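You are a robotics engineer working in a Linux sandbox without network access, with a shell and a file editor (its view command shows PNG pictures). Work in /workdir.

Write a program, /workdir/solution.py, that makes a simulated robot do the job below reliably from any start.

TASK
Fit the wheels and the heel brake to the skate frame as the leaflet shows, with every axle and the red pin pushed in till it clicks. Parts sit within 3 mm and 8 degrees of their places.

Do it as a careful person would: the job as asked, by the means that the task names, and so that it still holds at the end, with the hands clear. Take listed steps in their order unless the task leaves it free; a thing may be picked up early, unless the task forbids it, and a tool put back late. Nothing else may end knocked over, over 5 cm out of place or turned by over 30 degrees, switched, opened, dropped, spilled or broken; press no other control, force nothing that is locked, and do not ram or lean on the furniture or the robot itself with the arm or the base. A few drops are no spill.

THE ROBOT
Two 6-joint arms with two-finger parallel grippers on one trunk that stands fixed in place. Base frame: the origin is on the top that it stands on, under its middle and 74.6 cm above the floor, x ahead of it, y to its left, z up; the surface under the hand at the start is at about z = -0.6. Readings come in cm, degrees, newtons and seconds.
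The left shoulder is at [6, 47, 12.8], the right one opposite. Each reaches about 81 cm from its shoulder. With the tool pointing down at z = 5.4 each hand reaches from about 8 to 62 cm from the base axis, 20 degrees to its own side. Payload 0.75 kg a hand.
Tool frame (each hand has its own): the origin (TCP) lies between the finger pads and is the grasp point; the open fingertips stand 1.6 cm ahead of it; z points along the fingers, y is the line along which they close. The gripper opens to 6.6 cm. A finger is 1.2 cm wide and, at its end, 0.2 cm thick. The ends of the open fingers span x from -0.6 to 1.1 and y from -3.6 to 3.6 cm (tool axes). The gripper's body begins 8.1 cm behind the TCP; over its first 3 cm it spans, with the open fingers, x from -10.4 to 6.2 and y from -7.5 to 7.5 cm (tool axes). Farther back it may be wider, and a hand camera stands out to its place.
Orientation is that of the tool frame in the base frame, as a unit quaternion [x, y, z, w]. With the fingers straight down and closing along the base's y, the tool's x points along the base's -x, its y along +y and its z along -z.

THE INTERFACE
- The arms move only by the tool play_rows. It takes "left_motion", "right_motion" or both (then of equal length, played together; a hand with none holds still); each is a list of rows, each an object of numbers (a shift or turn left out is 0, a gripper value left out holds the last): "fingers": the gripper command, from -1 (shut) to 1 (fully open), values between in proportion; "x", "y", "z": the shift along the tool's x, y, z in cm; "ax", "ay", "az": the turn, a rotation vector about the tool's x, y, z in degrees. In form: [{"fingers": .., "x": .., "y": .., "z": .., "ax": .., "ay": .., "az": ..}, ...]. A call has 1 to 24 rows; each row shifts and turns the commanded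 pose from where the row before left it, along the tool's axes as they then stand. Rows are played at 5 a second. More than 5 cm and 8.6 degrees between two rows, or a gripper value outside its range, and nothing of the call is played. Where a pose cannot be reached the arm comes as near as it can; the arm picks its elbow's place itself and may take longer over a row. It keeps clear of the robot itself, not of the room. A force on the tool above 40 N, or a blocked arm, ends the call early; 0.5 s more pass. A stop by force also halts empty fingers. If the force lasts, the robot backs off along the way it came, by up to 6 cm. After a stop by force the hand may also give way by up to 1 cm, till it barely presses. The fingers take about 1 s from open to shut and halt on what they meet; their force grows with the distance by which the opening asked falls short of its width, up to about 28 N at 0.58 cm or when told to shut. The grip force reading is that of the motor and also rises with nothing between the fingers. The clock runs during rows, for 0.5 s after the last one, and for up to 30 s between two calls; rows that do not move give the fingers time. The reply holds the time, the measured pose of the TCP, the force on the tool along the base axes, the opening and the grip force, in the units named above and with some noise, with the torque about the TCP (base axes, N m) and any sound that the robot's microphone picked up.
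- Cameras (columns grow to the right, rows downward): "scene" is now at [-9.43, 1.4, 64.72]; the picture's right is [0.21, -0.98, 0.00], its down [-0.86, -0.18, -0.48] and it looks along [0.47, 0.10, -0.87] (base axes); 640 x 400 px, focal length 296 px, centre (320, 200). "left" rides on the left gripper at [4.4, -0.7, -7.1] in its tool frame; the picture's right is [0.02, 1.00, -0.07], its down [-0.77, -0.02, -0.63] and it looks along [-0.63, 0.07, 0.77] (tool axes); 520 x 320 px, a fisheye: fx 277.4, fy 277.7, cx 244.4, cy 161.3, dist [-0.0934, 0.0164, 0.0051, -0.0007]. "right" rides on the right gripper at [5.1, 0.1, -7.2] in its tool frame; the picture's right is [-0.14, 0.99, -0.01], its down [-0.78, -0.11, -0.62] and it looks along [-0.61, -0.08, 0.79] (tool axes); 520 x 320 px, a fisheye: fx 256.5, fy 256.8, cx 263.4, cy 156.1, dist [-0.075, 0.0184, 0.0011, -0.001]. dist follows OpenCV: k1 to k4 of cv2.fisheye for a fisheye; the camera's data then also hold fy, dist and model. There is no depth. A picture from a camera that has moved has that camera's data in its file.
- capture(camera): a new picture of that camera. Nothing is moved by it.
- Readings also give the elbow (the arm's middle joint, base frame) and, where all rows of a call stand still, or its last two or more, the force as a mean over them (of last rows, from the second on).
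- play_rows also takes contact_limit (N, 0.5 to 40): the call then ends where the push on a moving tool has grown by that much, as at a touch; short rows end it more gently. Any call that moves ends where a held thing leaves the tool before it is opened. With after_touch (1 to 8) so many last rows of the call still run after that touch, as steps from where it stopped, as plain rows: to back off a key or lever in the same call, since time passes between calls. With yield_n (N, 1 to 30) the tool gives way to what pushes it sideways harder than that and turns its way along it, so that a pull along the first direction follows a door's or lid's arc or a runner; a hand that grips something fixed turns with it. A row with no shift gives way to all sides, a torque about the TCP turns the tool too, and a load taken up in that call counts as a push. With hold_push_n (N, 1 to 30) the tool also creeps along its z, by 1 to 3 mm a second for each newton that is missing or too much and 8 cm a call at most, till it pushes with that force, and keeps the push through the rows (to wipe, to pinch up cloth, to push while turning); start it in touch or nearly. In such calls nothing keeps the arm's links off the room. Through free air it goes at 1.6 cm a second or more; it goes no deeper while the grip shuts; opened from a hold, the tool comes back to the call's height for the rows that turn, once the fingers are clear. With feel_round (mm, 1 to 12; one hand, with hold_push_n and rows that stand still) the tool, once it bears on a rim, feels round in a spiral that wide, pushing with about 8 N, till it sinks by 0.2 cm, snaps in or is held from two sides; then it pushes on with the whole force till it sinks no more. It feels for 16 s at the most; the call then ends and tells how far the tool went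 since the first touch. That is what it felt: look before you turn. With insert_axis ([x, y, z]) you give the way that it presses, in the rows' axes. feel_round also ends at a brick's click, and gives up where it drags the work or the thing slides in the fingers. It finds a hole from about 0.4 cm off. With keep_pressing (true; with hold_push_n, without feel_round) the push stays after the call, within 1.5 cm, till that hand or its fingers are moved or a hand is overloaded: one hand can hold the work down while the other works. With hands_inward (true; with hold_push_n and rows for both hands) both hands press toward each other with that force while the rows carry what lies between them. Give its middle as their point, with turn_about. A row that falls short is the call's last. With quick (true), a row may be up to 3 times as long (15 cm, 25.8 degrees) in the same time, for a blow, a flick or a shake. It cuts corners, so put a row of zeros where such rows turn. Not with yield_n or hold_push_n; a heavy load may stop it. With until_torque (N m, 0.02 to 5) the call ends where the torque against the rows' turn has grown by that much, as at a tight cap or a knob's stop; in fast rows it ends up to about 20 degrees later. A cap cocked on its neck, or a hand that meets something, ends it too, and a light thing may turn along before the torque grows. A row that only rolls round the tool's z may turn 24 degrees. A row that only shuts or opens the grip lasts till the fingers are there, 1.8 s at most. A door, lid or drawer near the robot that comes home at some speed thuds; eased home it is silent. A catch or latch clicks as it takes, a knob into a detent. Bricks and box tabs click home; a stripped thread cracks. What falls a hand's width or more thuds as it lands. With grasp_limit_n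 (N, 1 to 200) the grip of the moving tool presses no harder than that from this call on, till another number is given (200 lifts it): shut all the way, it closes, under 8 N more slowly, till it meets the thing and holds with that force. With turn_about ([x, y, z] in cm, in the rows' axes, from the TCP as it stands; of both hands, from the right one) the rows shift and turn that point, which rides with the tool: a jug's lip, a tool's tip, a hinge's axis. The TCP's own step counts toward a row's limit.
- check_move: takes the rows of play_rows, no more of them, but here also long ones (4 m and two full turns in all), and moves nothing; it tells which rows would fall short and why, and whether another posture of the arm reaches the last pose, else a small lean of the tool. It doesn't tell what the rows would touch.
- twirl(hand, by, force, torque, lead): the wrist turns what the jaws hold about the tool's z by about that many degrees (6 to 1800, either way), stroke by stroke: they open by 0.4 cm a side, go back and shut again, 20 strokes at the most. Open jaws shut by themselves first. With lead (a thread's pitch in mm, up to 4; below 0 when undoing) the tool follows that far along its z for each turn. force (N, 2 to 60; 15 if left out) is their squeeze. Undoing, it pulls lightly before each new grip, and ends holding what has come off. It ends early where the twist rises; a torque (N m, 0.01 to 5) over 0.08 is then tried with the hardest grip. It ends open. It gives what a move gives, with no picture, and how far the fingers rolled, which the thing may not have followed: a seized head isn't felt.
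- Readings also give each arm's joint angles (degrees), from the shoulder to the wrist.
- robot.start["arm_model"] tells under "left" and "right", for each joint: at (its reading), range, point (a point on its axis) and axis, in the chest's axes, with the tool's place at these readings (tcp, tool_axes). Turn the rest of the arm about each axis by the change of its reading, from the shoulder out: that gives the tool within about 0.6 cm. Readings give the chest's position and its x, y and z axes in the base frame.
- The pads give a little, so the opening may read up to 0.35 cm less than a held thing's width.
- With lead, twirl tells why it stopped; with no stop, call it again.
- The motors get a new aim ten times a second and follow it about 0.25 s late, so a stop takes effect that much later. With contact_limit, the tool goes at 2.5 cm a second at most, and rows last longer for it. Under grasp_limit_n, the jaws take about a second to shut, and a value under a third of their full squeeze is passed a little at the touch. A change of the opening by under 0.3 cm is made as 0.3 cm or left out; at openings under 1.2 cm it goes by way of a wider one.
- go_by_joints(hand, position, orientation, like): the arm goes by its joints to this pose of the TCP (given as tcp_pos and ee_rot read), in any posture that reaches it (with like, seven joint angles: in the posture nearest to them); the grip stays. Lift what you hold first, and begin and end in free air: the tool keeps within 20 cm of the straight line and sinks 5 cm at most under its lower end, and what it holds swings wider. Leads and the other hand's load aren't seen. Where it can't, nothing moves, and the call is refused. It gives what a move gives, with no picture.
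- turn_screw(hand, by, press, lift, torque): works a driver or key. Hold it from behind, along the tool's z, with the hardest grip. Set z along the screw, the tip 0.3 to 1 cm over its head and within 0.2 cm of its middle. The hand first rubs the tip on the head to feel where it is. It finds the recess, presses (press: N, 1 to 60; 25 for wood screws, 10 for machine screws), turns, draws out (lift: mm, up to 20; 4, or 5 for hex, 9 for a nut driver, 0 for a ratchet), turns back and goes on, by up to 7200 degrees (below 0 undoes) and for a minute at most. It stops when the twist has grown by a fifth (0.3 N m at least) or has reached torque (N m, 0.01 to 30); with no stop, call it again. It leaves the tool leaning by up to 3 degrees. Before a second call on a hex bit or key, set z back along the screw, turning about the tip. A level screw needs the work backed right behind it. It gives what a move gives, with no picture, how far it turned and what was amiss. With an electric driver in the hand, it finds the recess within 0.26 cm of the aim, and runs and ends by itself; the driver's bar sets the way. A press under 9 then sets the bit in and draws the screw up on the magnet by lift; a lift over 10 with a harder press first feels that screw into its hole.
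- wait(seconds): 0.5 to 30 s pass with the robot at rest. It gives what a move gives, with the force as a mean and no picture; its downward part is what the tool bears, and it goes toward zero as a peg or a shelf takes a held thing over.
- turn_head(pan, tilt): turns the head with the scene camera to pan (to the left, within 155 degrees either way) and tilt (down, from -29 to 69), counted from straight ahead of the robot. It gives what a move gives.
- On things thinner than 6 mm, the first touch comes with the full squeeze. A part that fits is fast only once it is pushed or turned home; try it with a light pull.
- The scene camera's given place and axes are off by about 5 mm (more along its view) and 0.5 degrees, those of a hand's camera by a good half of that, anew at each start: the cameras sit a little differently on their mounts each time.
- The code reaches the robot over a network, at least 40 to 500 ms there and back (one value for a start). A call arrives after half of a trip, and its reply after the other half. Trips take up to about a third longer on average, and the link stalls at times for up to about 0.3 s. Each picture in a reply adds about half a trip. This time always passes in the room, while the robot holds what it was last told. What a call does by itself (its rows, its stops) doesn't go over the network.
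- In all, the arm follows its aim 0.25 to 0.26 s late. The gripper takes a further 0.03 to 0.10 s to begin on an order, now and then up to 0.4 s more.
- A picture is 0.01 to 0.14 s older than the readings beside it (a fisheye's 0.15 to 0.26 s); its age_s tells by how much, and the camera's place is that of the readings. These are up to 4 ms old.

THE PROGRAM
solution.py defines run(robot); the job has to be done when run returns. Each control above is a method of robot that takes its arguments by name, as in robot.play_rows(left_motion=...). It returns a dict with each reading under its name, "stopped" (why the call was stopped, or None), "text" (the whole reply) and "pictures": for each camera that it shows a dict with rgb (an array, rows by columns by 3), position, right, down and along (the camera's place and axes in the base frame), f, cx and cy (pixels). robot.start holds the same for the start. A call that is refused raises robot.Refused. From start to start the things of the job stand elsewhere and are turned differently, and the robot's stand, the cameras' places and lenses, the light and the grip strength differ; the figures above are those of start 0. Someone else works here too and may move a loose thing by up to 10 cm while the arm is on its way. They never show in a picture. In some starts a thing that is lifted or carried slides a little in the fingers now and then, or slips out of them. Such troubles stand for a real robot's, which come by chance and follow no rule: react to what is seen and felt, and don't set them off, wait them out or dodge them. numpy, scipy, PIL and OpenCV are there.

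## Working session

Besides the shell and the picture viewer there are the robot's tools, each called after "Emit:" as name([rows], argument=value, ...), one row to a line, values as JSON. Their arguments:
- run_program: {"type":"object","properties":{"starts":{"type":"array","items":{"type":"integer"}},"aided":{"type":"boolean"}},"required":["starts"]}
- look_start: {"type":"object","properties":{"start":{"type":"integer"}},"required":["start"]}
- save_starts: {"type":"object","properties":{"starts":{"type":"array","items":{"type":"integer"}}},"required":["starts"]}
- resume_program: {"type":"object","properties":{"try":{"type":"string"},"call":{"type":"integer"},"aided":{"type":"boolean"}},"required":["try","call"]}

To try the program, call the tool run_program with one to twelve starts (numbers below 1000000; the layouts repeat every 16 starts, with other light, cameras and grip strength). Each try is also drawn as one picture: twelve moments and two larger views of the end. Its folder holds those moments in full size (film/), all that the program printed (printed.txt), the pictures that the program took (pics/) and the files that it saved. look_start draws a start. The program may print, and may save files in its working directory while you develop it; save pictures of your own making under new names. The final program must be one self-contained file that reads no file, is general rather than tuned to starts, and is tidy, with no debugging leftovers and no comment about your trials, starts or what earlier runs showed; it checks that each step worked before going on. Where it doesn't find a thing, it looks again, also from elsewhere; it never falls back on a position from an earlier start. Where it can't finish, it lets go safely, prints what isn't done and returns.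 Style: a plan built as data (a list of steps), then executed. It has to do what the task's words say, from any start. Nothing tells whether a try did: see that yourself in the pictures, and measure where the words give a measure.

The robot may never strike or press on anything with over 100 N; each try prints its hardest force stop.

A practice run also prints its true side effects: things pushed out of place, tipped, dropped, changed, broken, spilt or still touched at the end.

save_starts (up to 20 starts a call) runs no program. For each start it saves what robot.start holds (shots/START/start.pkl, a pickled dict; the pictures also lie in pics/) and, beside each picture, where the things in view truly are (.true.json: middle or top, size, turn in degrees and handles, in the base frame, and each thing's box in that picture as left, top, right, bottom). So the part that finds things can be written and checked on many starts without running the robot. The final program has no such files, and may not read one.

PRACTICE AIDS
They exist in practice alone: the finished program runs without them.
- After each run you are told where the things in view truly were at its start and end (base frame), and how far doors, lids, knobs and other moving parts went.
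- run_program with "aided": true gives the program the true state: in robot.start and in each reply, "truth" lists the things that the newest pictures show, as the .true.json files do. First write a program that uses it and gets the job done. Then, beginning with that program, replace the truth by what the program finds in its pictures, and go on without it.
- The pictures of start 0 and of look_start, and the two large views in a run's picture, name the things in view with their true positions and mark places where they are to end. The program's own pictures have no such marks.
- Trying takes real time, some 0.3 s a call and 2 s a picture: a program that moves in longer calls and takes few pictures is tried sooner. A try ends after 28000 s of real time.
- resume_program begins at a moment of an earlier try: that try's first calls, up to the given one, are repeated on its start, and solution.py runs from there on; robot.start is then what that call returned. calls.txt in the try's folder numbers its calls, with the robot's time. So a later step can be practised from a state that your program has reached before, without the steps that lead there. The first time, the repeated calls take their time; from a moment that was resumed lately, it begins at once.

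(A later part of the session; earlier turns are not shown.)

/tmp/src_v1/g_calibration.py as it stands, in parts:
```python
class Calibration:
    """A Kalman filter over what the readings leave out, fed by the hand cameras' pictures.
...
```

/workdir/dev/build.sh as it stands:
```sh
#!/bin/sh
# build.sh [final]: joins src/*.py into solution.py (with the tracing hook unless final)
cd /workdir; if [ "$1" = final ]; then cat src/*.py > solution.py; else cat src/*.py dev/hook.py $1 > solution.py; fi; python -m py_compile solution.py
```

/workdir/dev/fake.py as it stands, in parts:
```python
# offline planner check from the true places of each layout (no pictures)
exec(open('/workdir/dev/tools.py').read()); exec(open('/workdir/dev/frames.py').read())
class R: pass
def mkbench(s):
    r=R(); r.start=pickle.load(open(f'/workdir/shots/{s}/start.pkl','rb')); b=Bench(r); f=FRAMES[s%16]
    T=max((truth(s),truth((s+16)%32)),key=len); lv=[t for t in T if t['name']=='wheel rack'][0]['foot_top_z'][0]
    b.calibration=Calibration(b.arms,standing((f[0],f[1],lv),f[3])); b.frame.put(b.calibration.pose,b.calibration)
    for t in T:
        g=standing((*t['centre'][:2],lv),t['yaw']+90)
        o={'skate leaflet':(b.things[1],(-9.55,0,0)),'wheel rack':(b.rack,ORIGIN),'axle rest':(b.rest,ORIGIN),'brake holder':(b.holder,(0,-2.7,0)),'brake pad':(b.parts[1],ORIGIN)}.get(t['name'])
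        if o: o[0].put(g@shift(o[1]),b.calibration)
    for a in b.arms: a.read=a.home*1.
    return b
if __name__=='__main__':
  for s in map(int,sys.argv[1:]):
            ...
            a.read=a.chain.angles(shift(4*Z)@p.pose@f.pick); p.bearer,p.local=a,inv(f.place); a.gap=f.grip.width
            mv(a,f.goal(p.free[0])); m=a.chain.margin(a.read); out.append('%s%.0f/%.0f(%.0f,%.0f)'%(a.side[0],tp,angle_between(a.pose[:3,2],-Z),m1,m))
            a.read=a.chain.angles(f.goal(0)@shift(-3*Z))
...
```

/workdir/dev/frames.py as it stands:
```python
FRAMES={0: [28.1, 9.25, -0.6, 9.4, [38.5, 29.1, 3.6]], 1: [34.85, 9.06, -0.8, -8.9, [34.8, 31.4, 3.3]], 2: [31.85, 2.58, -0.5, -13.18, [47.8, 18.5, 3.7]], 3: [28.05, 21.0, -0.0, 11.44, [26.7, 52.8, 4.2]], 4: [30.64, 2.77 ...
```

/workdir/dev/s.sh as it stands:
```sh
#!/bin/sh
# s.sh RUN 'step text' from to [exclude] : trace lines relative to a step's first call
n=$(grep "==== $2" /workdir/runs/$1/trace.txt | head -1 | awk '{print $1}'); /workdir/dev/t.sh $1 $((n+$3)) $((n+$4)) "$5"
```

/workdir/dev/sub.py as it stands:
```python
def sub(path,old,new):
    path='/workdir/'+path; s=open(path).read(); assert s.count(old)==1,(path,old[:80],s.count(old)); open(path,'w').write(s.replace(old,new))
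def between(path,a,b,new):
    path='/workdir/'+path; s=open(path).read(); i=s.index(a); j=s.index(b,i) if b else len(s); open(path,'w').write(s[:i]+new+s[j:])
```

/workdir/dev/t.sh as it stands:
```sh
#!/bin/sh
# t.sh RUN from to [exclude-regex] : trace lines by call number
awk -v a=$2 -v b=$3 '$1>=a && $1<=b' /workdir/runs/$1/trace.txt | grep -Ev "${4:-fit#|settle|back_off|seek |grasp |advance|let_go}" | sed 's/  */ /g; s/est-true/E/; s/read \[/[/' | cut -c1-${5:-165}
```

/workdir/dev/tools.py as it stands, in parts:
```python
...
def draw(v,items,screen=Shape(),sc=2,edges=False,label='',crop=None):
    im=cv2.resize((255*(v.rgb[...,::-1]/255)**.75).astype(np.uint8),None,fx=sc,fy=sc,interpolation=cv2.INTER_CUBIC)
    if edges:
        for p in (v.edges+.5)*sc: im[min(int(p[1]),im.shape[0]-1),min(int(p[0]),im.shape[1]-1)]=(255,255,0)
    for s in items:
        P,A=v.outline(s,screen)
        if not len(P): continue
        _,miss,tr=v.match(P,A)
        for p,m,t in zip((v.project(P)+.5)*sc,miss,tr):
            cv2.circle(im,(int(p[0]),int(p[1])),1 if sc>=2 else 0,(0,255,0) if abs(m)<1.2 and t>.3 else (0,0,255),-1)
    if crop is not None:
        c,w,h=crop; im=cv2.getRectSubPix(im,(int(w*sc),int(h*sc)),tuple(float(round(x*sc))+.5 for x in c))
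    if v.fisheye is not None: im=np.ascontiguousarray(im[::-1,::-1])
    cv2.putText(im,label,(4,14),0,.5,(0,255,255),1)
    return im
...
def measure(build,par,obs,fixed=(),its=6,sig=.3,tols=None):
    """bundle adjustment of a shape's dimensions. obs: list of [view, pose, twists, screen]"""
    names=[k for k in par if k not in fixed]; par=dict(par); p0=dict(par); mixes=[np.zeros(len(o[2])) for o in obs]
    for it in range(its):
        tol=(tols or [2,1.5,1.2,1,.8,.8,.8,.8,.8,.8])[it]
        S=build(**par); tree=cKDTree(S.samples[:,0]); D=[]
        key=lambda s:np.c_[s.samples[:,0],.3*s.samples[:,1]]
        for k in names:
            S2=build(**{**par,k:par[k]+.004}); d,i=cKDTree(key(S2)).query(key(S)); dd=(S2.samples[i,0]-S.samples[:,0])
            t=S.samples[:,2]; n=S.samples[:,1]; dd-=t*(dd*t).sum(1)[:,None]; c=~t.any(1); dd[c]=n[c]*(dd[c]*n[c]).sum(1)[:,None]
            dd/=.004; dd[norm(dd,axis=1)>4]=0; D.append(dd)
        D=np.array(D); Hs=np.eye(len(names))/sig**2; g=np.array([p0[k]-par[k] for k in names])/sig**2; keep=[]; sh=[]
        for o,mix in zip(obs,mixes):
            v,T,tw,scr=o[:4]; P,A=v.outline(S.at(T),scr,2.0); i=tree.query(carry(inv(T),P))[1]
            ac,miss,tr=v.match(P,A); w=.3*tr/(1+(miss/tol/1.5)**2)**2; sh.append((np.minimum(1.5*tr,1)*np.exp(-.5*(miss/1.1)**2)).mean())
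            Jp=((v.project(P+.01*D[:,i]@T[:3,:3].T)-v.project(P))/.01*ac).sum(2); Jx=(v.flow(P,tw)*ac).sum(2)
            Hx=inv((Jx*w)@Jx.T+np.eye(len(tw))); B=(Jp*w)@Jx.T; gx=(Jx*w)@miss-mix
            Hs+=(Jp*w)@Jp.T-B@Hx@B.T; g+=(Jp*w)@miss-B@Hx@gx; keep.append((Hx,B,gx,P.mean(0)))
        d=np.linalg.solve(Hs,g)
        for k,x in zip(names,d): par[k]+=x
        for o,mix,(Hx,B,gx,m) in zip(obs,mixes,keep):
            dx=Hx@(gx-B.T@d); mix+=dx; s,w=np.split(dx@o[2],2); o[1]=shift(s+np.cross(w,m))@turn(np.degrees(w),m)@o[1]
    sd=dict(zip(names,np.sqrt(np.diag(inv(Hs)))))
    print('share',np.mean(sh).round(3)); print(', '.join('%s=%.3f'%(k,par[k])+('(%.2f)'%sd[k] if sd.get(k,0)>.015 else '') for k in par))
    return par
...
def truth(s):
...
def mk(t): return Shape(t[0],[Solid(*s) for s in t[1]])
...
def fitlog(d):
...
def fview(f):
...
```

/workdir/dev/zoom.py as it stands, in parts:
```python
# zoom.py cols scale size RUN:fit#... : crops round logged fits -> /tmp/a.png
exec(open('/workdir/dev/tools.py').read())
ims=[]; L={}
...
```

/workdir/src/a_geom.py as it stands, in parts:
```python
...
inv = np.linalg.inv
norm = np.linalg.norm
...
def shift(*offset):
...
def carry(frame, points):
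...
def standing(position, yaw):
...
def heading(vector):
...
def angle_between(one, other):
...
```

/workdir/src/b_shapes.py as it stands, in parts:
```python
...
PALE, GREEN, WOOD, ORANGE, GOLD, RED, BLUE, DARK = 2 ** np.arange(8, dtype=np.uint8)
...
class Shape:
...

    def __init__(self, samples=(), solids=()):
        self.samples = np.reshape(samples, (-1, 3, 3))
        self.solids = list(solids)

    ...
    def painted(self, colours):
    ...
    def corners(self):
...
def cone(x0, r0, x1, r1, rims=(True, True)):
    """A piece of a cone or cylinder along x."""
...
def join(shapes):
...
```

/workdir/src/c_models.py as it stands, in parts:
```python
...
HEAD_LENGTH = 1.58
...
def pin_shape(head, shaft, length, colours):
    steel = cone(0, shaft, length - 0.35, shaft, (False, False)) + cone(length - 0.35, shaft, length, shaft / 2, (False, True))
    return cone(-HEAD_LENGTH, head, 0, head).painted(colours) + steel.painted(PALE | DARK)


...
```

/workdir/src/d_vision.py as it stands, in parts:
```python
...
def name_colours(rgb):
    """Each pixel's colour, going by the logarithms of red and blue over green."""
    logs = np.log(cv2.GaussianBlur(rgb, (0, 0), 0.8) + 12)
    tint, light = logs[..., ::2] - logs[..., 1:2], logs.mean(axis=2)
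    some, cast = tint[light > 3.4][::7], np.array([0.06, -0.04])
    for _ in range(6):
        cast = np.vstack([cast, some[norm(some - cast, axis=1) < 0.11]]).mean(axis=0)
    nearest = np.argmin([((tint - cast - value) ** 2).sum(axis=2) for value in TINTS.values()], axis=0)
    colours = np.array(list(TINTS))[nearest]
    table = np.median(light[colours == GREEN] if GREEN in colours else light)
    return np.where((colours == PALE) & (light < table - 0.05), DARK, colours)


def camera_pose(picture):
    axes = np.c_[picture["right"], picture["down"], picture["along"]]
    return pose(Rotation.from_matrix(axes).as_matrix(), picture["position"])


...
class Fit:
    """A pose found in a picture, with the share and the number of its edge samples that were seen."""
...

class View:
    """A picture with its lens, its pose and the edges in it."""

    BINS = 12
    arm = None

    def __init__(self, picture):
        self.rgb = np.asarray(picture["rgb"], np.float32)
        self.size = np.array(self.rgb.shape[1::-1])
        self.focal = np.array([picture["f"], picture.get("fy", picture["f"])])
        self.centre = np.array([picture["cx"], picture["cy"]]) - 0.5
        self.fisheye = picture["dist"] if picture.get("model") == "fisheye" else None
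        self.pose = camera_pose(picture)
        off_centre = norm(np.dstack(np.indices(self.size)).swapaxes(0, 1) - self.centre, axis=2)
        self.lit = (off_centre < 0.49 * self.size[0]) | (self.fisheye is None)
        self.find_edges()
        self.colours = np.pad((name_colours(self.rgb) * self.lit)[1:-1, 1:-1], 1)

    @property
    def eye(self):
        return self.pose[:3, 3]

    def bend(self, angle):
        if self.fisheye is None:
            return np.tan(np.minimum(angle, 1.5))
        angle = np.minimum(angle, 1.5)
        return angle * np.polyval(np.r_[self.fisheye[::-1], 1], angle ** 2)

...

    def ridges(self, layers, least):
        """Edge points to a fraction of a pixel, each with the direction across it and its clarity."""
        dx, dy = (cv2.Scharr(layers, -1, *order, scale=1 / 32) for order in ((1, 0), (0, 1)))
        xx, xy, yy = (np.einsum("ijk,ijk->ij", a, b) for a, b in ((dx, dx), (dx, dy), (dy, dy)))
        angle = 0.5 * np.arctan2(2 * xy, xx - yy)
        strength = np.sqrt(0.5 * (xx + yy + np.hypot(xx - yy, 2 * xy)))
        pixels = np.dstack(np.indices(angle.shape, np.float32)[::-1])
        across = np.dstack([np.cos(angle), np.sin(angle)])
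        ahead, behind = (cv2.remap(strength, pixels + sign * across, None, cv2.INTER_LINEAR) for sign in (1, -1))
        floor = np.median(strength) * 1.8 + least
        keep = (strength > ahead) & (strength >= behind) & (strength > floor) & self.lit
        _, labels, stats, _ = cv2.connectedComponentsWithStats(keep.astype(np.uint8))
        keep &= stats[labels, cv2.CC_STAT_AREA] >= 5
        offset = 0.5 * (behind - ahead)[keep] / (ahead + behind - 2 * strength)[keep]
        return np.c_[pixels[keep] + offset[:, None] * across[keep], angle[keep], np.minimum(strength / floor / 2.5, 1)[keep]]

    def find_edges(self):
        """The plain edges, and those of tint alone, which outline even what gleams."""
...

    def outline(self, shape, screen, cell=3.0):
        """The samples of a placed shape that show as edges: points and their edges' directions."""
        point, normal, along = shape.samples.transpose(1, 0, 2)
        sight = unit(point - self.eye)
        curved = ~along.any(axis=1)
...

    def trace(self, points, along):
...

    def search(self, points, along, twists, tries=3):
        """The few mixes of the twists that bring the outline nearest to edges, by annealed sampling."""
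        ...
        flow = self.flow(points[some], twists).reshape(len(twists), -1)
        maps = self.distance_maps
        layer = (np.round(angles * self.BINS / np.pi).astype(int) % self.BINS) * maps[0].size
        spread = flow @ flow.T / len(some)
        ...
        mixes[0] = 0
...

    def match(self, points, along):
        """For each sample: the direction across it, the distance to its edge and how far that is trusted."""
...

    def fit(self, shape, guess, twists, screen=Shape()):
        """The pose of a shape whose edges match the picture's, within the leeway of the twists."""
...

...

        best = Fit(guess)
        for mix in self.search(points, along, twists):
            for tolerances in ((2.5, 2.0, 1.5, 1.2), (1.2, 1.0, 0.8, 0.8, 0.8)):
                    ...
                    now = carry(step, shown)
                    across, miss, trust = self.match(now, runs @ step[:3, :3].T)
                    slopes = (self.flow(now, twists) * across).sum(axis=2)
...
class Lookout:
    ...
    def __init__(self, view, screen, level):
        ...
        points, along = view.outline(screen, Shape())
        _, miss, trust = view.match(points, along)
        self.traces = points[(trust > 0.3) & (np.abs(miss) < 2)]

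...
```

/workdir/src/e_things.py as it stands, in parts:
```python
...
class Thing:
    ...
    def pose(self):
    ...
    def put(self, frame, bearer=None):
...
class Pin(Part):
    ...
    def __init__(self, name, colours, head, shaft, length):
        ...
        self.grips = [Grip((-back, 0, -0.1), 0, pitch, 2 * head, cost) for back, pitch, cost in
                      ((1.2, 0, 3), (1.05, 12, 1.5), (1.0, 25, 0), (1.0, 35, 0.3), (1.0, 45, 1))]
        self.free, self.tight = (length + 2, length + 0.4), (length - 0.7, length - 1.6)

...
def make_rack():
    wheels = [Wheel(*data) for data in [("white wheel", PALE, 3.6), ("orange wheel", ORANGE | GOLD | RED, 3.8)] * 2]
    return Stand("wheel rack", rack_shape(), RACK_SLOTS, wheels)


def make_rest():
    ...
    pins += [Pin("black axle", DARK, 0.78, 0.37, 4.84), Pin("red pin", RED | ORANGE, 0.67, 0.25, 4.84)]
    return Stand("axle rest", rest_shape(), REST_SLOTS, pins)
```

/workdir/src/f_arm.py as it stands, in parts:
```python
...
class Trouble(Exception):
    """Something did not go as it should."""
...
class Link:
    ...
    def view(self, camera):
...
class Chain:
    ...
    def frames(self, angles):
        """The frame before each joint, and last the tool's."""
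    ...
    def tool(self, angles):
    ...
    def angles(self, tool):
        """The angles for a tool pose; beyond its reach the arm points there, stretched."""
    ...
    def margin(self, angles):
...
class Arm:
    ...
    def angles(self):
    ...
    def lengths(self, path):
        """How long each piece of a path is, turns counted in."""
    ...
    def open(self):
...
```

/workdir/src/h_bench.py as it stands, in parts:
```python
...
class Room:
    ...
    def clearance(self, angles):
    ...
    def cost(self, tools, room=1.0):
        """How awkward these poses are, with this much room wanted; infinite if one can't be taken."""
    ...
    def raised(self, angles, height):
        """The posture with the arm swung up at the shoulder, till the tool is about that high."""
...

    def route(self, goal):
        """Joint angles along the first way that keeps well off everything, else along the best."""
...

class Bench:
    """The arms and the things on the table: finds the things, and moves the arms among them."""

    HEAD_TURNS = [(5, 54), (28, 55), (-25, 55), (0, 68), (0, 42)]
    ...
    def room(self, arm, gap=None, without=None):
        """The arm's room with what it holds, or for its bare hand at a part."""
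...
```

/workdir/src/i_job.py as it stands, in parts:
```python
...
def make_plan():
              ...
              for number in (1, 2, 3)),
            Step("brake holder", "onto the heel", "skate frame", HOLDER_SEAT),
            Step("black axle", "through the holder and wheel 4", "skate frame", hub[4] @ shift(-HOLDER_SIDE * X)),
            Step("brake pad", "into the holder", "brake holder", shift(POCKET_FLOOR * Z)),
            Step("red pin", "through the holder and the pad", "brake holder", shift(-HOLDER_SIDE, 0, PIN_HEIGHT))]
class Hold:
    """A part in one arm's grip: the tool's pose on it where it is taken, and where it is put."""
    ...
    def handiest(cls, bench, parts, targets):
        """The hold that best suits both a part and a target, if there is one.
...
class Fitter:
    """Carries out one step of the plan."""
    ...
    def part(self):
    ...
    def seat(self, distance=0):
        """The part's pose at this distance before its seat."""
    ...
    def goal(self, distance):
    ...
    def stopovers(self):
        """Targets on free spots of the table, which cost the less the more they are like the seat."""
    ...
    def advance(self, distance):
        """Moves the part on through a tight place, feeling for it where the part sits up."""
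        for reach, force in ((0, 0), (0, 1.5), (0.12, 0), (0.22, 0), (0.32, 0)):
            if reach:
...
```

View /tmp/a.png

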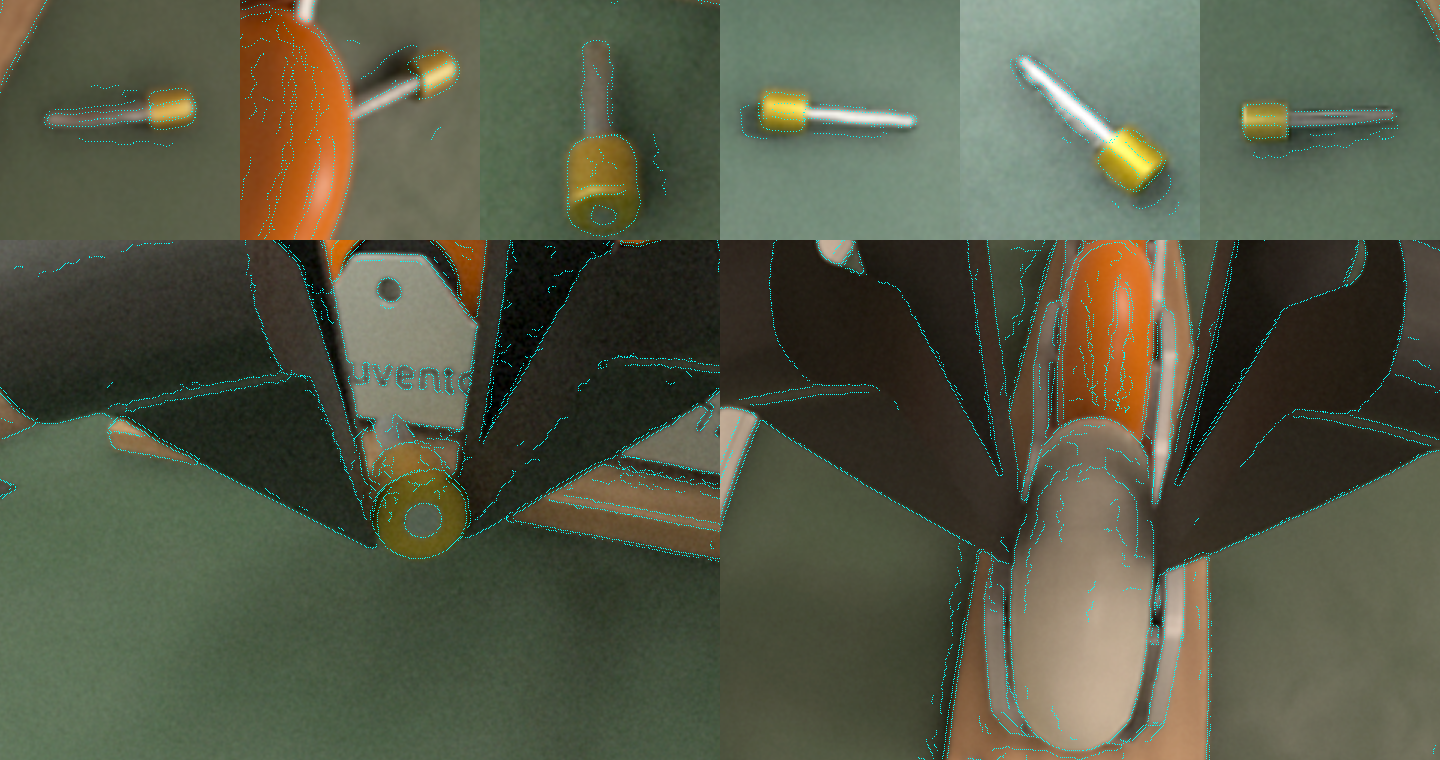

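```bash
cd /workdir && cat > /tmp/e.py <<'E'
exec(open('/workdir/dev/sub.py').read())
sub('src/d_vision.py','''class View:
    """A picture with its lens, its pose and the edges in it."""

    BINS = 12
    arm = None
''','''class Edges:
    """A picture's edge points to a fraction of a pixel, each with the direction across it and its clarity."""

    BINS = 12

    def __init__(self, table, lit):
        self.table, self.lit = table, lit
        self.pixels, self.angles, self.clarity = table[:, :2], table[:, 2], table[:, 3]
        self.tree = cKDTree(self.keys(self.pixels, self.angles))

    @classmethod
    def of(cls, layers, least, lit):
        dx, dy = (cv2.Scharr(layers, -1, *order, scale=1 / 32) for order in ((1, 0), (0, 1)))
        xx, xy, yy = (np.einsum("ijk,ijk->ij", a, b) for a, b in ((dx, dx), (dx, dy), (dy, dy)))
        angle = 0.5 * np.arctan2(2 * xy, xx - yy)
        strength = np.sqrt(0.5 * (xx + yy + np.hypot(xx - yy, 2 * xy)))
        pixels = np.dstack(np.indices(angle.shape, np.float32)[::-1])
        across = np.dstack([np.cos(angle), np.sin(angle)])
        ahead, behind = (cv2.remap(strength, pixels + sign * across, None, cv2.INTER_LINEAR) for sign in (1, -1))
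        floor = np.median(strength) * 1.8 + least
        keep = (strength > ahead) & (strength >= behind) & (strength > floor) & lit
        _, labels, stats, _ = cv2.connectedComponentsWithStats(keep.astype(np.uint8))
        keep &= stats[labels, cv2.CC_STAT_AREA] >= 5
        offset = 0.5 * (behind - ahead)[keep] / (ahead + behind - 2 * strength)[keep]
        clarity = np.minimum(strength / floor / 2.5, 1)
        return cls(np.c_[pixels[keep] + offset[:, None] * across[keep], angle[keep], clarity[keep]], lit)

    @staticmethod
    def keys(pixels, angles):
        return np.c_[pixels, 5 * np.cos(2 * angles), 5 * np.sin(2 * angles)]

    def __add__(self, other):
        new = self.tree.query(other.tree.data)[0] > 1.4
        return Edges(np.vstack([self.table, other.table[new]]), self.lit)

    @cached_property
    def distances(self):
        """For each direction, how far every pixel is from an edge that runs so."""
        row, column = np.clip(self.pixels[:, ::-1].round(), 0, np.array(self.lit.shape) - 1).astype(int).T
        maps = []
        for angle in np.arange(self.BINS) * np.pi / self.BINS:
            alike = np.abs(np.sin(self.angles - angle)) < 0.28
            blank = np.ones(self.lit.shape, np.uint8)
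            blank[row[alike], column[alike]] = 0
            far = cv2.distanceTransform(blank, cv2.DIST_L2, 3)
            far[~self.lit] = far[[0, -1]] = far[:, [0, -1]] = 4
            maps.append(np.minimum(far, 50))
        return np.array(maps)

    def match(self, pixels, angles):
        """For each sample: the direction across it, the distance to its edge and how far that is trusted."""
        across = np.c_[np.cos(angles), np.sin(angles)]
        far, nearest = self.tree.query(self.keys(pixels, angles))
        miss = ((self.pixels[nearest] - pixels) * across).sum(axis=1)
        aside = np.maximum(far ** 2 - miss ** 2, 0)
        return across, miss, self.clarity[nearest] / (1 + (aside / 7) ** 2)


class View:
    """A picture with its lens, its pose, its colours and its edges."""

    arm = None
''')
between('src/d_vision.py','''        self.find_edges()''','''    @property
    def eye''','''        self.smooth = cv2.GaussianBlur(self.rgb, (0, 0), 0.8)
        self.grey = self.smooth.mean(axis=2)
        self.edges = Edges.of(np.dstack([self.grey, 1.2 * hues(self.smooth)]), 0.012 * self.grey, self.lit)
        self.colours = np.pad((name_colours(self.smooth) * self.lit)[1:-1, 1:-1], 1)

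    @cached_property
    def matt_edges(self):
        """With the edges of tint alone, which outline even what gleams."""
        return self.edges + Edges.of(hues(np.log(self.smooth + 12)), 0.004 + 0.3 / (self.grey + 12), self.lit)

''')
between('src/d_vision.py','''    def ridges(self''','''    def outline''','')
between('src/d_vision.py','''    def match(self, points, along):''','''    def fit(self''','')
sub('src/d_vision.py','''    logs = np.log(cv2.GaussianBlur(rgb, (0, 0), 0.8) + 12)''','''    logs = np.log(rgb + 12)''')
sub('src/d_vision.py','''def camera_pose(picture):''','''def hues(layers):
    return cv2.GaussianBlur(layers - layers.mean(axis=2, keepdims=True), (0, 0), 0.7)


def camera_pose(picture):''')
sub('src/d_vision.py','def search(self, points, along, twists, tries=3):','def search(self, edges, points, along, twists, tries=3):')
sub('src/d_vision.py','''        maps = self.distance_maps
        layer = (np.round(angles * self.BINS / np.pi).astype(int) % self.BINS) * maps[0].size''','''        maps = edges.distances
        layer = (np.round(angles * len(maps) / np.pi).astype(int) % len(maps)) * maps[0].size''')
sub('src/d_vision.py','''        best = Fit(guess)
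        for mix in self.search(points, along, twists):''','''        best, edges = Fit(guess), self.matt_edges if shape.gleams else self.edges
        for mix in self.search(edges, points, along, twists):''')
sub('src/d_vision.py','self.match(now, runs @ step[:3, :3].T)','edges.match(*self.trace(now, runs @ step[:3, :3].T))')
sub('src/d_vision.py','view.match(points, along)','view.edges.match(*view.trace(points, along))')
sub('src/b_shapes.py','''    """

    def __init__(self, samples=(), solids=()):''','''    """

    gleams = False

    def __init__(self, samples=(), solids=()):''')
sub('src/c_models.py','''    return cone(-HEAD_LENGTH, head, 0, head).painted(colours) + steel.painted(PALE | DARK)
''','''    shape = cone(-HEAD_LENGTH, head, 0, head).painted(colours) + steel.painted(PALE | DARK)
    shape.gleams = True
    return shape
''')
sub('dev/tools.py','for p in (v.edges+.5)*sc','for p in (v.matt_edges.pixels+.5)*sc')
sub('dev/tools.py','''        _,miss,tr=v.match(P,A)
        for p''','''        _,miss,tr=v.matt_edges.match(*v.trace(P,A))
        for p''')
sub('dev/tools.py','ac,miss,tr=v.match(P,A)','ac,miss,tr=v.edges.match(*v.trace(P,A))')
E
python /tmp/e.py; cat > /tmp/p.py <<'E'
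exec(open('/workdir/dev/tools.py').read())
import re
out={}
for d in sys.argv[1:]:
    d='/workdir/runs/'+d; F=fitlog(d); step=''
    for l in open(d+'/trace.txt'):
        if '====' in l: step=l.split('== ')[1].split()[:2]
        m=re.search(r'fit#(\d+)',l)
        if m: k=int(m[1])
        if step and step[1] in('axle','pin') and re.search('check:|locate:|inspect:',l):
            m=re.search(r'yaw (\S+) tilt (\d+)',l); f=F[k]; v=fview(f); sh=mk(f['shape']); row=[]
            if not m: continue
            for g in (False,True):
                sh.gleams=g; r=v.fit(sh,f['guess'],f['twists'],mk(f['screen']))
                row+=[r.share,angle_between(r.pose[:3,0],Z)-180+float(m[2]),float(m[1])+heading(r.pose[:,0])-heading(f['pose'][:,0]),norm(r.pose[:3,3]-f['guess'][:3,3])]
            out.setdefault((step[0],l.split()[1]),[]).append(row)
for k,v in out.items(): print(k,len(v),np.sqrt(np.mean(np.square(v),0)),np.min(v,0)[::4])
E
python /tmp/p.py 022_start1 022_start3 022_start14 > /tmp/o1 & python /tmp/p.py 024_start9 024_start11 024_start12; wait; cat /tmp/o1
```

```text
('gold', 'locate:') 27 [0.8  0.48 0.9  0.03 0.84 0.48 0.91 0.04] [0.75 0.78]
('gold', 'check:') 51 [0.76 1.95 0.7  0.08 0.82 1.86 0.98 0.09] [0.62 0.69]
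('gold', 'inspect:') 18 [0.89 0.88 0.72 0.14 0.9  0.89 0.86 0.14] [0.8  0.77]
('black', 'locate:') 9 [0.78 0.32 0.63 0.03 0.82 0.3  0.54 0.03] [0.74 0.76]
('black', 'check:') 16 [0.77 1.67 0.55 0.07 0.8  1.05 1.   0.07] [0.67 0.71]
('black', 'inspect:') 6 [0.84 0.8  0.27 0.12 0.83 0.8  0.33 0.12] [0.81 0.8 ]
('red', 'locate:') 6 [0.79 0.69 0.63 0.02 0.82 0.3  0.3  0.02] [0.75 0.8 ]
('red', 'check:') 11 [0.82 0.9  0.41 0.04 0.83 0.87 0.46 0.05] [0.79 0.8 ]
('red', 'inspect:') 4 [0.84 0.22 0.54 0.12 0.85 0.15 0.54 0.12] [0.81 0.84]
('gold', 'locate:') 27 [0.83 0.75 0.78 0.06 0.85 0.8  0.77 0.05] [0.76 0.82]
('gold', 'check:') 57 [0.75 2.52 0.91 0.11 0.83 1.15 1.09 0.09] [0.65 0.7 ]
('gold', 'inspect:') 18 [0.89 0.89 0.53 0.15 0.91 0.81 0.54 0.15] [0.82 0.86]
('black', 'locate:') 9 [0.8  0.54 0.82 0.09 0.83 0.42 0.73 0.09] [0.74 0.8 ]
('black', 'check:') 17 [0.73 3.62 0.39 0.09 0.73 3.23 0.58 0.12] [0.59 0.62]
('black', 'inspect:') 6 [0.81 0.67 0.58 0.13 0.82 0.62 0.53 0.13] [0.73 0.72]
('red', 'locate:') 6 [0.79 0.6  0.77 0.03 0.81 0.67 0.55 0.03] [0.7  0.78]
('red', 'check:') 11 [0.76 1.66 0.72 0.03 0.78 2.61 0.77 0.05] [0.68 0.71]
('red', 'inspect:') 4 [0.79 0.68 0.36 0.14 0.81 0.79 0.36 0.14] [0.76 0.78]
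```

```bash
cd /workdir && cat > /tmp/e.py <<'E'
exec(open('/workdir/dev/sub.py').read())
between('src/h_bench.py','''    def route(self, goal):''','''

class Bench:''','''    def rounded(self, corners):
        """A smooth path by these postures, and how much room it lacks at its worst, as a share of the room wanted."""
        path = np.array(corners)
        for _ in range(4):
            cuts = np.stack([0.8 * path[:-1] + 0.2 * path[1:], 0.2 * path[:-1] + 0.8 * path[1:]], 1)
            path = np.vstack([corners[0], cuts.reshape(-1, 6), corners[-1]])
        marks = np.r_[0, np.cumsum(self.arm.lengths(path))]
        places = np.linspace(0, marks[-1], int(marks[-1] / 1.5) + 2)
        path = np.transpose([np.interp(places, marks, joint) for joint in path.T])
        if self.arm.chain.margin(path) < min(self.arm.chain.margin(path[[0, -1]]), 0) - 1:
            return path, np.inf
        gaps = np.array([self.clearance(angles) for angles in path])
        wanted = np.minimum(np.minimum(gaps[0] + 0.2 * places, gaps[-1] + 0.2 * places[::-1]) - 0.3, 2.2)
        return path, ((wanted - gaps) / np.maximum(wanted, 0.4)).max()

    def route(self, goal):
        """Joint angles along the first usual way that keeps well off everything; else the best one is bent about."""
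        now, home, random = self.arm.angles, self.arm.home, np.random.default_rng(0)
        top = max(self.arm.chain.tool(angles)[2, 3] for angles in (now, goal))
        tucked = [np.r_[angles[0], 5, 95, home[3:]] for angles in (now, goal)]
        usual = [[]] + [[self.raised(now, top + rise), *between, self.raised(goal, top + rise)]
                        for between in ([], tucked) for rise in (2, 5, 9, 14, 20)]
        least, best, bent = np.inf, None, usual[-1]
        for stops in usual + [None] * 150:
            stops = bent + random.normal(0, random.uniform(3, 15), np.shape(bent)) if stops is None else stops
            path, lack = self.rounded([now, *stops, goal])
            if lack < least:
                least, best, bent = lack, path, stops if len(stops) else np.linspace(now, goal, 4)[1:3]
            if least <= 0:
                break
        if least > 0.65:
            raise Trouble(f"no free way for the {self.arm.side} arm")
        return best
''')
sub('src/e_things.py','''((1.2, 0, 3), (1.05, 12, 1.5),''','''((0.8, -35, 4), (0.8, -18, 3.5), (1.2, 0, 3), (1.05, 12, 1.5),''')
sub('src/i_job.py','((0, 0), (0, 1.5), (0.12, 0), (0.22, 0), (0.32, 0))','((0, 0), (0, 1.5), (0, 3), (0.12, 1.5), (0.22, 1.5), (0.32, 3))')
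E
python /tmp/e.py; cat > dev/plans.py <<'E'
# plans.py layouts... : plans every step offline from the true start places
exec(open('/workdir/dev/tools.py').read()); exec(open('/workdir/dev/frames.py').read())
def setup(s):
    b=blank(s); T=truth(s); f=FRAMES[s%16]; one=lambda n:[t for t in T if t['name']==n]
    lv=one('axle rest')[0]['foot_top_z'][0]; b.calibration=Calibration(b.arms,standing((f[0],f[1],lv),f[3])); b.frame.put(b.calibration.pose,b.calibration)
    at=lambda t,yaw,sh:standing((*t['centre'][:2],lv),yaw)@shift(-sh.middle*[1,1,0])
    for th,n in zip(b.things[1:6],('skate leaflet','wheel rack','axle rest','brake holder','brake pad')):
        if not one(n): print('no',n); continue
        t=one(n)[0]; th.put(at(t,t['yaw']+90,th.shape),b.calibration); th.seen_close=True
        for p in th.contents:
            q=one(p.name)[0]; T.remove(q); p.put(min(th.places(p),key=lambda P:norm(carry(P,p.shape.middle)-q['centre'])))
    return b
def goto(b,arm,tool):
    t0=time.time(); q=arm.chain.angles(tool) if tool.ndim==2 else tool; r=b.room(arm)
    try: lack=r.rounded(r.route(q))[1]
    except Trouble: lack=9
    arm.read=q; return ' [route %.1f %.0fs]'%(lack,time.time()-t0) if lack>0.2 or time.time()-t0>2 else ''
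if __name__=='__main__':
  for s in map(int,sys.argv[1:]):
    b=setup(s); out=[]
    for st in make_plan():
        F=Fitter(b,st)
        if not F.part.found: out.append('-'); F.part.put(F.seat(),F.base); continue
        txt=''
        for _ in range(3):
            h=d=Hold.handiest(b,F.parts,[(0,F.seat(),shift(-F.part.free[0]*F.way))]); h=h or Hold.handiest(b,F.parts,sorted(F.stopovers(),key=itemgetter(0)))
            if not h: txt+='NONE'; break
            F.parts=[h.part]; a,p=h.arm,h.part; a.gap=h.grip.width+h.grip.spare; tool=p.pose@h.pick
            txt+='%s%.0f/%.0f'%(a.side[0],b.room(a,without=p).cost([tool,tool@h.HOVER]),b.room(a,h.grip.width+.8,p).cost([h.target@h.place]))+('' if d else '>')
            txt+=goto(b,a,tool@h.HOVER); a.read=a.chain.angles(h.LIFT@tool); p.bearer,p.local=a,inv(h.place); a.gap=h.grip.width
            txt+=goto(b,a,F.goal(p.free[0]) if d else h.LIFT@h.target@h.place); p.put(h.target,F.base if d else b.calibration); a.read=a.chain.angles(h.target@h.place@h.CLEAR)
            txt+=goto(b,a,a.home)
            if d: break
        F.part.put(F.seat(),F.base); out.append(txt)
    print(s,' '.join(out),flush=True)
E
python dev/plans.py 0 1 2 3 4 5 6 7 > /tmp/o1 2>&1 & python dev/plans.py 8 9 10 11 12 13 14 15; wait; cat /tmp/o1
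```

```text
8 l1/3 l1/2 l1/1 l1/1 r4/4 r5/3 r5/3 r1/1 r3/3 r1/2 r4/6
9 l1/6 l1/4 l1/2 l1/1 r5/3 r3/4 r3/4 r2/1 r3/3 r1/2 r4/3
10 l1/4 l1/2 l1/1 l1/1 r4/3 r4/3 r5/3 r1/1 r3/3 r1/2 r7/3
11 l1/1 l1/1 l1/1 l10/1 l4/4 r4/5 r5/3 r1/1 r3/3 r3/4 r4/3
12 l1/4 l1/2 l1/2 l1/1 r4/3 r3/4 r2/7 r1/1 r4/3 r1/2 r12/6
13 l1/2 l1/1 l1/1 l1/1 r4/7 r4/4 r5/3 r1/1 r3/3 r1/2 r4/3
14 l1/2 l1/1 l1/1 l1/1 r4/5 r4/4 r5/3 r1/1 r4/3 r1/2 r6/3
15 l1/2 l1/1 l1/1 l1/1 r5/8 r5/5 r3/4 r1/1 r3/3 r1/2 r4/3
0 l1/2 l1/1 l1/1 l1/1 l4/3 r4/3 r4/3 r1/1 r4/3 r1/2 r4/3
1 l1/2 l1/1 l1/1 l1/1 r4/6 r4/4 r4/3 r1/1 r4/3 r1/2 r11/6
2 l1/3 l1/2 l1/1 l1/1 l3/4 [route -0.1 2s] r4/3 r3/4 r1/1 r3/3 r1/2 r4/3
3 l1/1 l1/1 l2/1 l2/1 l4/3 r4/7 r4/4 r1/1 r4/3 r3/3 r4/3
4 l1/2 l1/2 l1/1 l1/1 r4/3 r4/3 r3/4 r1/1 r3/3 r1/2 r4/3
5 l1/2 l1/1 l1/1 l1/1 r4/7 r4/4 r4/3 r1/1 r4/3 r1/2 r4/3
6 l1/1 l1/1 l3/1 l1/1 r4/9 r4/5 r4/3 r1/1 r4/3 r1/2 r4/3
7 l1/2 l1/1 l1/1 l1/1 l4/3 l5/3 r4/3 r1/1 r4/3 r1/2 r4/3
```

```bash
cd /workdir; dev/build.sh
```

```text
(no output)
```

Emit:
run_program(starts=[6,12,13,15], aided=true)

```text
start 6: the program ran to its end; ended at 1037 s after 550 calls; force stops 0; side effects: none; picture: runs/025_start6/film.png
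truly, at the start (base frame, cm): white wheel middle [26.9, 46.1, 4.1], turned 74.0 degrees; orange wheel middle [20.3, 47.9, 4.3], turned 74.0 degrees; orange wheel middle [29.3, 54.9, 4.3], turned 74.0 degrees; white wheel middle [22.8, 56.8, 4.1], turned 74.0 degrees; brake holder middle [38.5, -11.3, 1.8], turned -66.0 degrees; brake pad middle [31.1, -7.3, 1.8], turned -88.0 degrees; gold axle middle [23.8, -14.1, 1.9], turned -87.0 degrees; gold axle middle [24.0, -18.1, 1.9], turned -87.0 degrees; gold axle middle [24.2, -22.1, 1.9], turned -87.0 degrees; black axle middle [24.8, -26.1, 1.9], turned -87.0 degrees; red pin middle [25.0, -30.1, 1.8], turned -87.0 degrees; skate leaflet middle [55.9, 7.7, 13.2], turned -81.0 degrees; axle rest middle [24.0, -22.1, 1.0], turned -87.0 degrees; wheel rack middle [24.9, 51.5, 1.2], turned -106.0 degrees
truly, at the end (base frame, cm): white wheel middle [25.5, 29.1, 6.5], turned -88.0 degrees; orange wheel middle [25.8, 21.4, 6.5], turned -88.0 degrees; orange wheel middle [26.2, 13.5, 6.5], turned -88.0 degrees; white wheel middle [26.5, 5.8, 6.5], turned -87.0 degrees; brake holder middle [26.6, 1.9, 6.4], turned -87.0 degrees; brake pad middle [26.8, -0.8, 8.0], turned -87.0 degrees; gold axle middle [24.8, 29.1, 6.5], turned -88.0 degrees; gold axle middle [25.4, 13.5, 6.5], turned -88.0 degrees; gold axle middle [25.1, 21.3, 6.5], turned -88.0 degrees; black axle middle [25.7, 5.7, 6.5], turned -88.0 degrees; red pin middle [26.1, -0.9, 7.2], turned -87.0 degrees; wheel rack middle [25.5, 51.4, 1.2], turned -108.0 degrees; axle rest middle [23.9, -22.8, 1.0], turned -88.0 degrees
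Done: white wheel into place 4
Done: orange wheel into place 3
Done: orange wheel into place 2
Done: white wheel into place 1
Done: gold axle through wheel 1
Done: gold axle through wheel 2
Done: gold axle through wheel 3
Done: brake holder onto the heel
Done: black axle through the holder and wheel 4
Done: brake pad into the holder
Done: red pin through the holder and the pad

start 12: the program ran to its end; ended at 1043 s after 532 calls; force stops 0; side effects: none; picture: runs/025_start12/film.png
truly, at the start (base frame, cm): white wheel middle [31.1, 27.8, 3.4], turned -46.0 degrees; orange wheel middle [26.3, 23.0, 3.6], turned -46.0 degrees; orange wheel middle [24.7, 34.3, 3.6], turned -46.0 degrees; white wheel middle [19.8, 29.6, 3.4], turned -46.0 degrees; brake holder middle [33.0, -30.6, 1.1], turned -108.0 degrees; brake pad middle [47.3, -25.2, 1.1], turned -43.0 degrees; gold axle middle [17.4, -25.7, 1.2], turned -73.0 degrees; gold axle middle [18.6, -29.5, 1.2], turned -73.0 degrees; gold axle middle [19.8, -33.3, 1.2], turned -73.0 degrees; black axle middle [21.3, -37.0, 1.2], turned -73.0 degrees; red pin middle [22.5, -40.9, 1.1], turned -73.0 degrees; axle rest middle [19.6, -33.4, 0.3], turned -73.0 degrees; wheel rack middle [25.6, 28.5, 0.5], turned -46.0 degrees; skate leaflet middle [62.1, -2.5, 12.5], turned -88.0 degrees
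truly, at the end (base frame, cm): white wheel middle [34.5, 9.8, 5.8], turned -82.0 degrees; orange wheel middle [36.7, -5.6, 5.8], turned -82.0 degrees; orange wheel middle [35.6, 2.1, 5.8], turned -82.0 degrees; white wheel middle [37.8, -13.4, 5.8], turned -82.0 degrees; brake holder middle [38.3, -17.2, 5.7], turned -81.0 degrees; brake pad middle [38.7, -19.8, 7.3], turned 98.0 degrees; gold axle middle [33.7, 9.7, 5.8], turned -82.0 degrees; gold axle middle [34.8, 2.0, 5.8], turned -82.0 degrees; gold axle middle [35.9, -5.7, 5.8], turned -82.0 degrees; black axle middle [37.0, -13.4, 5.8], turned -82.0 degrees; red pin middle [38.0, -20.0, 6.5], turned -81.0 degrees; axle rest middle [19.6, -33.6, 0.3], turned -73.0 degrees; wheel rack middle [25.6, 28.6, 0.5], turned -45.0 degrees
Done: white wheel into place 4
Done: orange wheel into place 3
Done: orange wheel into place 2
Done: white wheel into place 1
Done: gold axle through wheel 1
Done: gold axle through wheel 2
Done: gold axle through wheel 3
Done: brake holder onto the heel
Done: black axle through the holder and wheel 4
brake pad into the holder: the brake pad is not where it was; trying again
Done: brake pad into the holder
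Done: red pin through the holder and the pad

start 13: the program ran to its end; ended at 1280 s after 604 calls; force stops 0; side effects: none; picture: runs/025_start13/film.png
truly, at the start (base frame, cm): white wheel middle [29.6, 25.3, 3.2], turned 71.0 degrees; orange wheel middle [23.1, 27.4, 3.4], turned 71.0 degrees; orange wheel middle [32.6, 33.9, 3.4], turned 71.0 degrees; white wheel middle [26.2, 36.2, 3.2], turned 71.0 degrees; brake holder middle [39.5, -20.9, 0.9], turned -90.0 degrees; brake pad middle [46.8, -27.6, 0.9], turned -104.0 degrees; gold axle middle [22.0, -10.3, 1.0], turned -69.0 degrees; gold axle middle [23.4, -14.0, 1.0], turned -69.0 degrees; gold axle middle [26.6, -21.4, 1.0], turned -69.0 degrees; black axle middle [24.8, -17.8, 1.0], turned -69.0 degrees; red pin middle [28.0, -25.1, 0.9], turned -69.0 degrees; axle rest middle [24.6, -17.9, 0.1], turned -69.0 degrees; skate leaflet middle [55.1, -0.9, 12.3], turned -95.0 degrees; wheel rack middle [27.9, 30.8, 0.3], turned -109.0 degrees
truly, at the end (base frame, cm): white wheel middle [35.9, -2.3, 5.6], turned 86.0 degrees; orange wheel middle [36.5, 5.5, 5.6], turned 85.0 degrees; orange wheel middle [37.1, 13.3, 5.6], turned 86.0 degrees; white wheel middle [37.7, 21.1, 5.6], turned 86.0 degrees; brake holder middle [35.6, -6.1, 5.5], turned -94.0 degrees; brake pad middle [35.5, -8.8, 7.1], turned -94.0 degrees; gold axle middle [37.0, 21.1, 5.6], turned -94.0 degrees; gold axle middle [36.4, 13.3, 5.6], turned -94.0 degrees; gold axle middle [35.8, 5.6, 5.6], turned -94.0 degrees; black axle middle [35.2, -2.2, 5.6], turned -94.0 degrees; red pin middle [34.8, -8.8, 6.3], turned -93.0 degrees; wheel rack middle [27.7, 30.9, 0.3], turned -109.0 degrees; axle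 rest middle [24.6, -18.1, 0.1], turned -69.0 degrees
Done: white wheel into place 4
Done: orange wheel into place 3
Done: orange wheel into place 2
Done: white wheel into place 1
Done: gold axle through wheel 1
Done: gold axle through wheel 2
Done: gold axle through wheel 3
Done: brake holder onto the heel
Done: black axle through the holder and wheel 4
brake pad into the holder: the brake pad doesn't go in; trying again
brake pad into the holder: the brake pad doesn't go in; trying again
brake pad into the holder: the brake pad is not where it was; trying again
Done: brake pad into the holder
Done: red pin through the holder and the pad

start 15: the program ran to its end; ended at 948 s after 529 calls; force stops 0; side effects: none; picture: runs/025_start15/film.png
truly, at the start (base frame, cm): white wheel middle [51.2, 27.7, 3.5], turned 74.0 degrees; orange wheel middle [44.6, 29.5, 3.8], turned 74.0 degrees; orange wheel middle [53.7, 36.5, 3.8], turned 74.0 degrees; white wheel middle [47.2, 38.4, 3.5], turned 74.0 degrees; brake holder middle [26.9, -16.9, 1.2], turned -123.0 degrees; brake pad middle [35.4, -29.5, 1.3], turned -54.0 degrees; gold axle middle [5.0, -10.4, 1.4], turned -62.0 degrees; gold axle middle [11.0, -20.9, 1.4], turned -62.0 degrees; gold axle middle [8.8, -17.5, 1.4], turned -62.0 degrees; black axle middle [6.9, -14.0, 1.4], turned -63.0 degrees; red pin middle [12.9, -24.4, 1.3], turned -62.0 degrees; wheel rack middle [49.2, 33.1, 0.7], turned -106.0 degrees; axle rest middle [8.6, -17.6, 0.4], turned -62.0 degrees; skate leaflet middle [64.2, -2.7, 12.6], turned -103.0 degrees
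truly, at the end (base frame, cm): white wheel middle [31.8, 0.8, 6.0], turned 80.0 degrees; orange wheel middle [33.2, 8.5, 6.0], turned 80.0 degrees; orange wheel middle [34.6, 16.1, 6.0], turned -100.0 degrees; white wheel middle [36.0, 23.8, 6.0], turned -100.0 degrees; brake holder middle [31.0, -3.0, 5.8], turned -100.0 degrees; brake pad middle [30.6, -5.6, 7.5], turned -100.0 degrees; gold axle middle [32.4, 8.6, 6.0], turned -101.0 degrees; gold axle middle [35.3, 23.9, 6.0], turned -101.0 degrees; gold axle middle [33.9, 16.2, 6.0], turned -101.0 degrees; black axle middle [31.0, 0.9, 6.0], turned -101.0 degrees; red pin middle [29.9, -5.6, 6.6], turned -100.0 degrees; wheel rack middle [48.9, 33.2, 0.7], turned -106.0 degrees; axle rest middle [8.8, -18.1, 0.4], turned -62.0 degrees
Done: white wheel into place 4
Done: orange wheel into place 3
Done: orange wheel into place 2
Done: white wheel into place 1
Done: gold axle through wheel 1
Done: gold axle through wheel 2
Done: gold axle through wheel 3
Done: brake holder onto the heel
Done: black axle through the holder and wheel 4
Done: brake pad into the holder
Done: red pin through the holder and the pad
```

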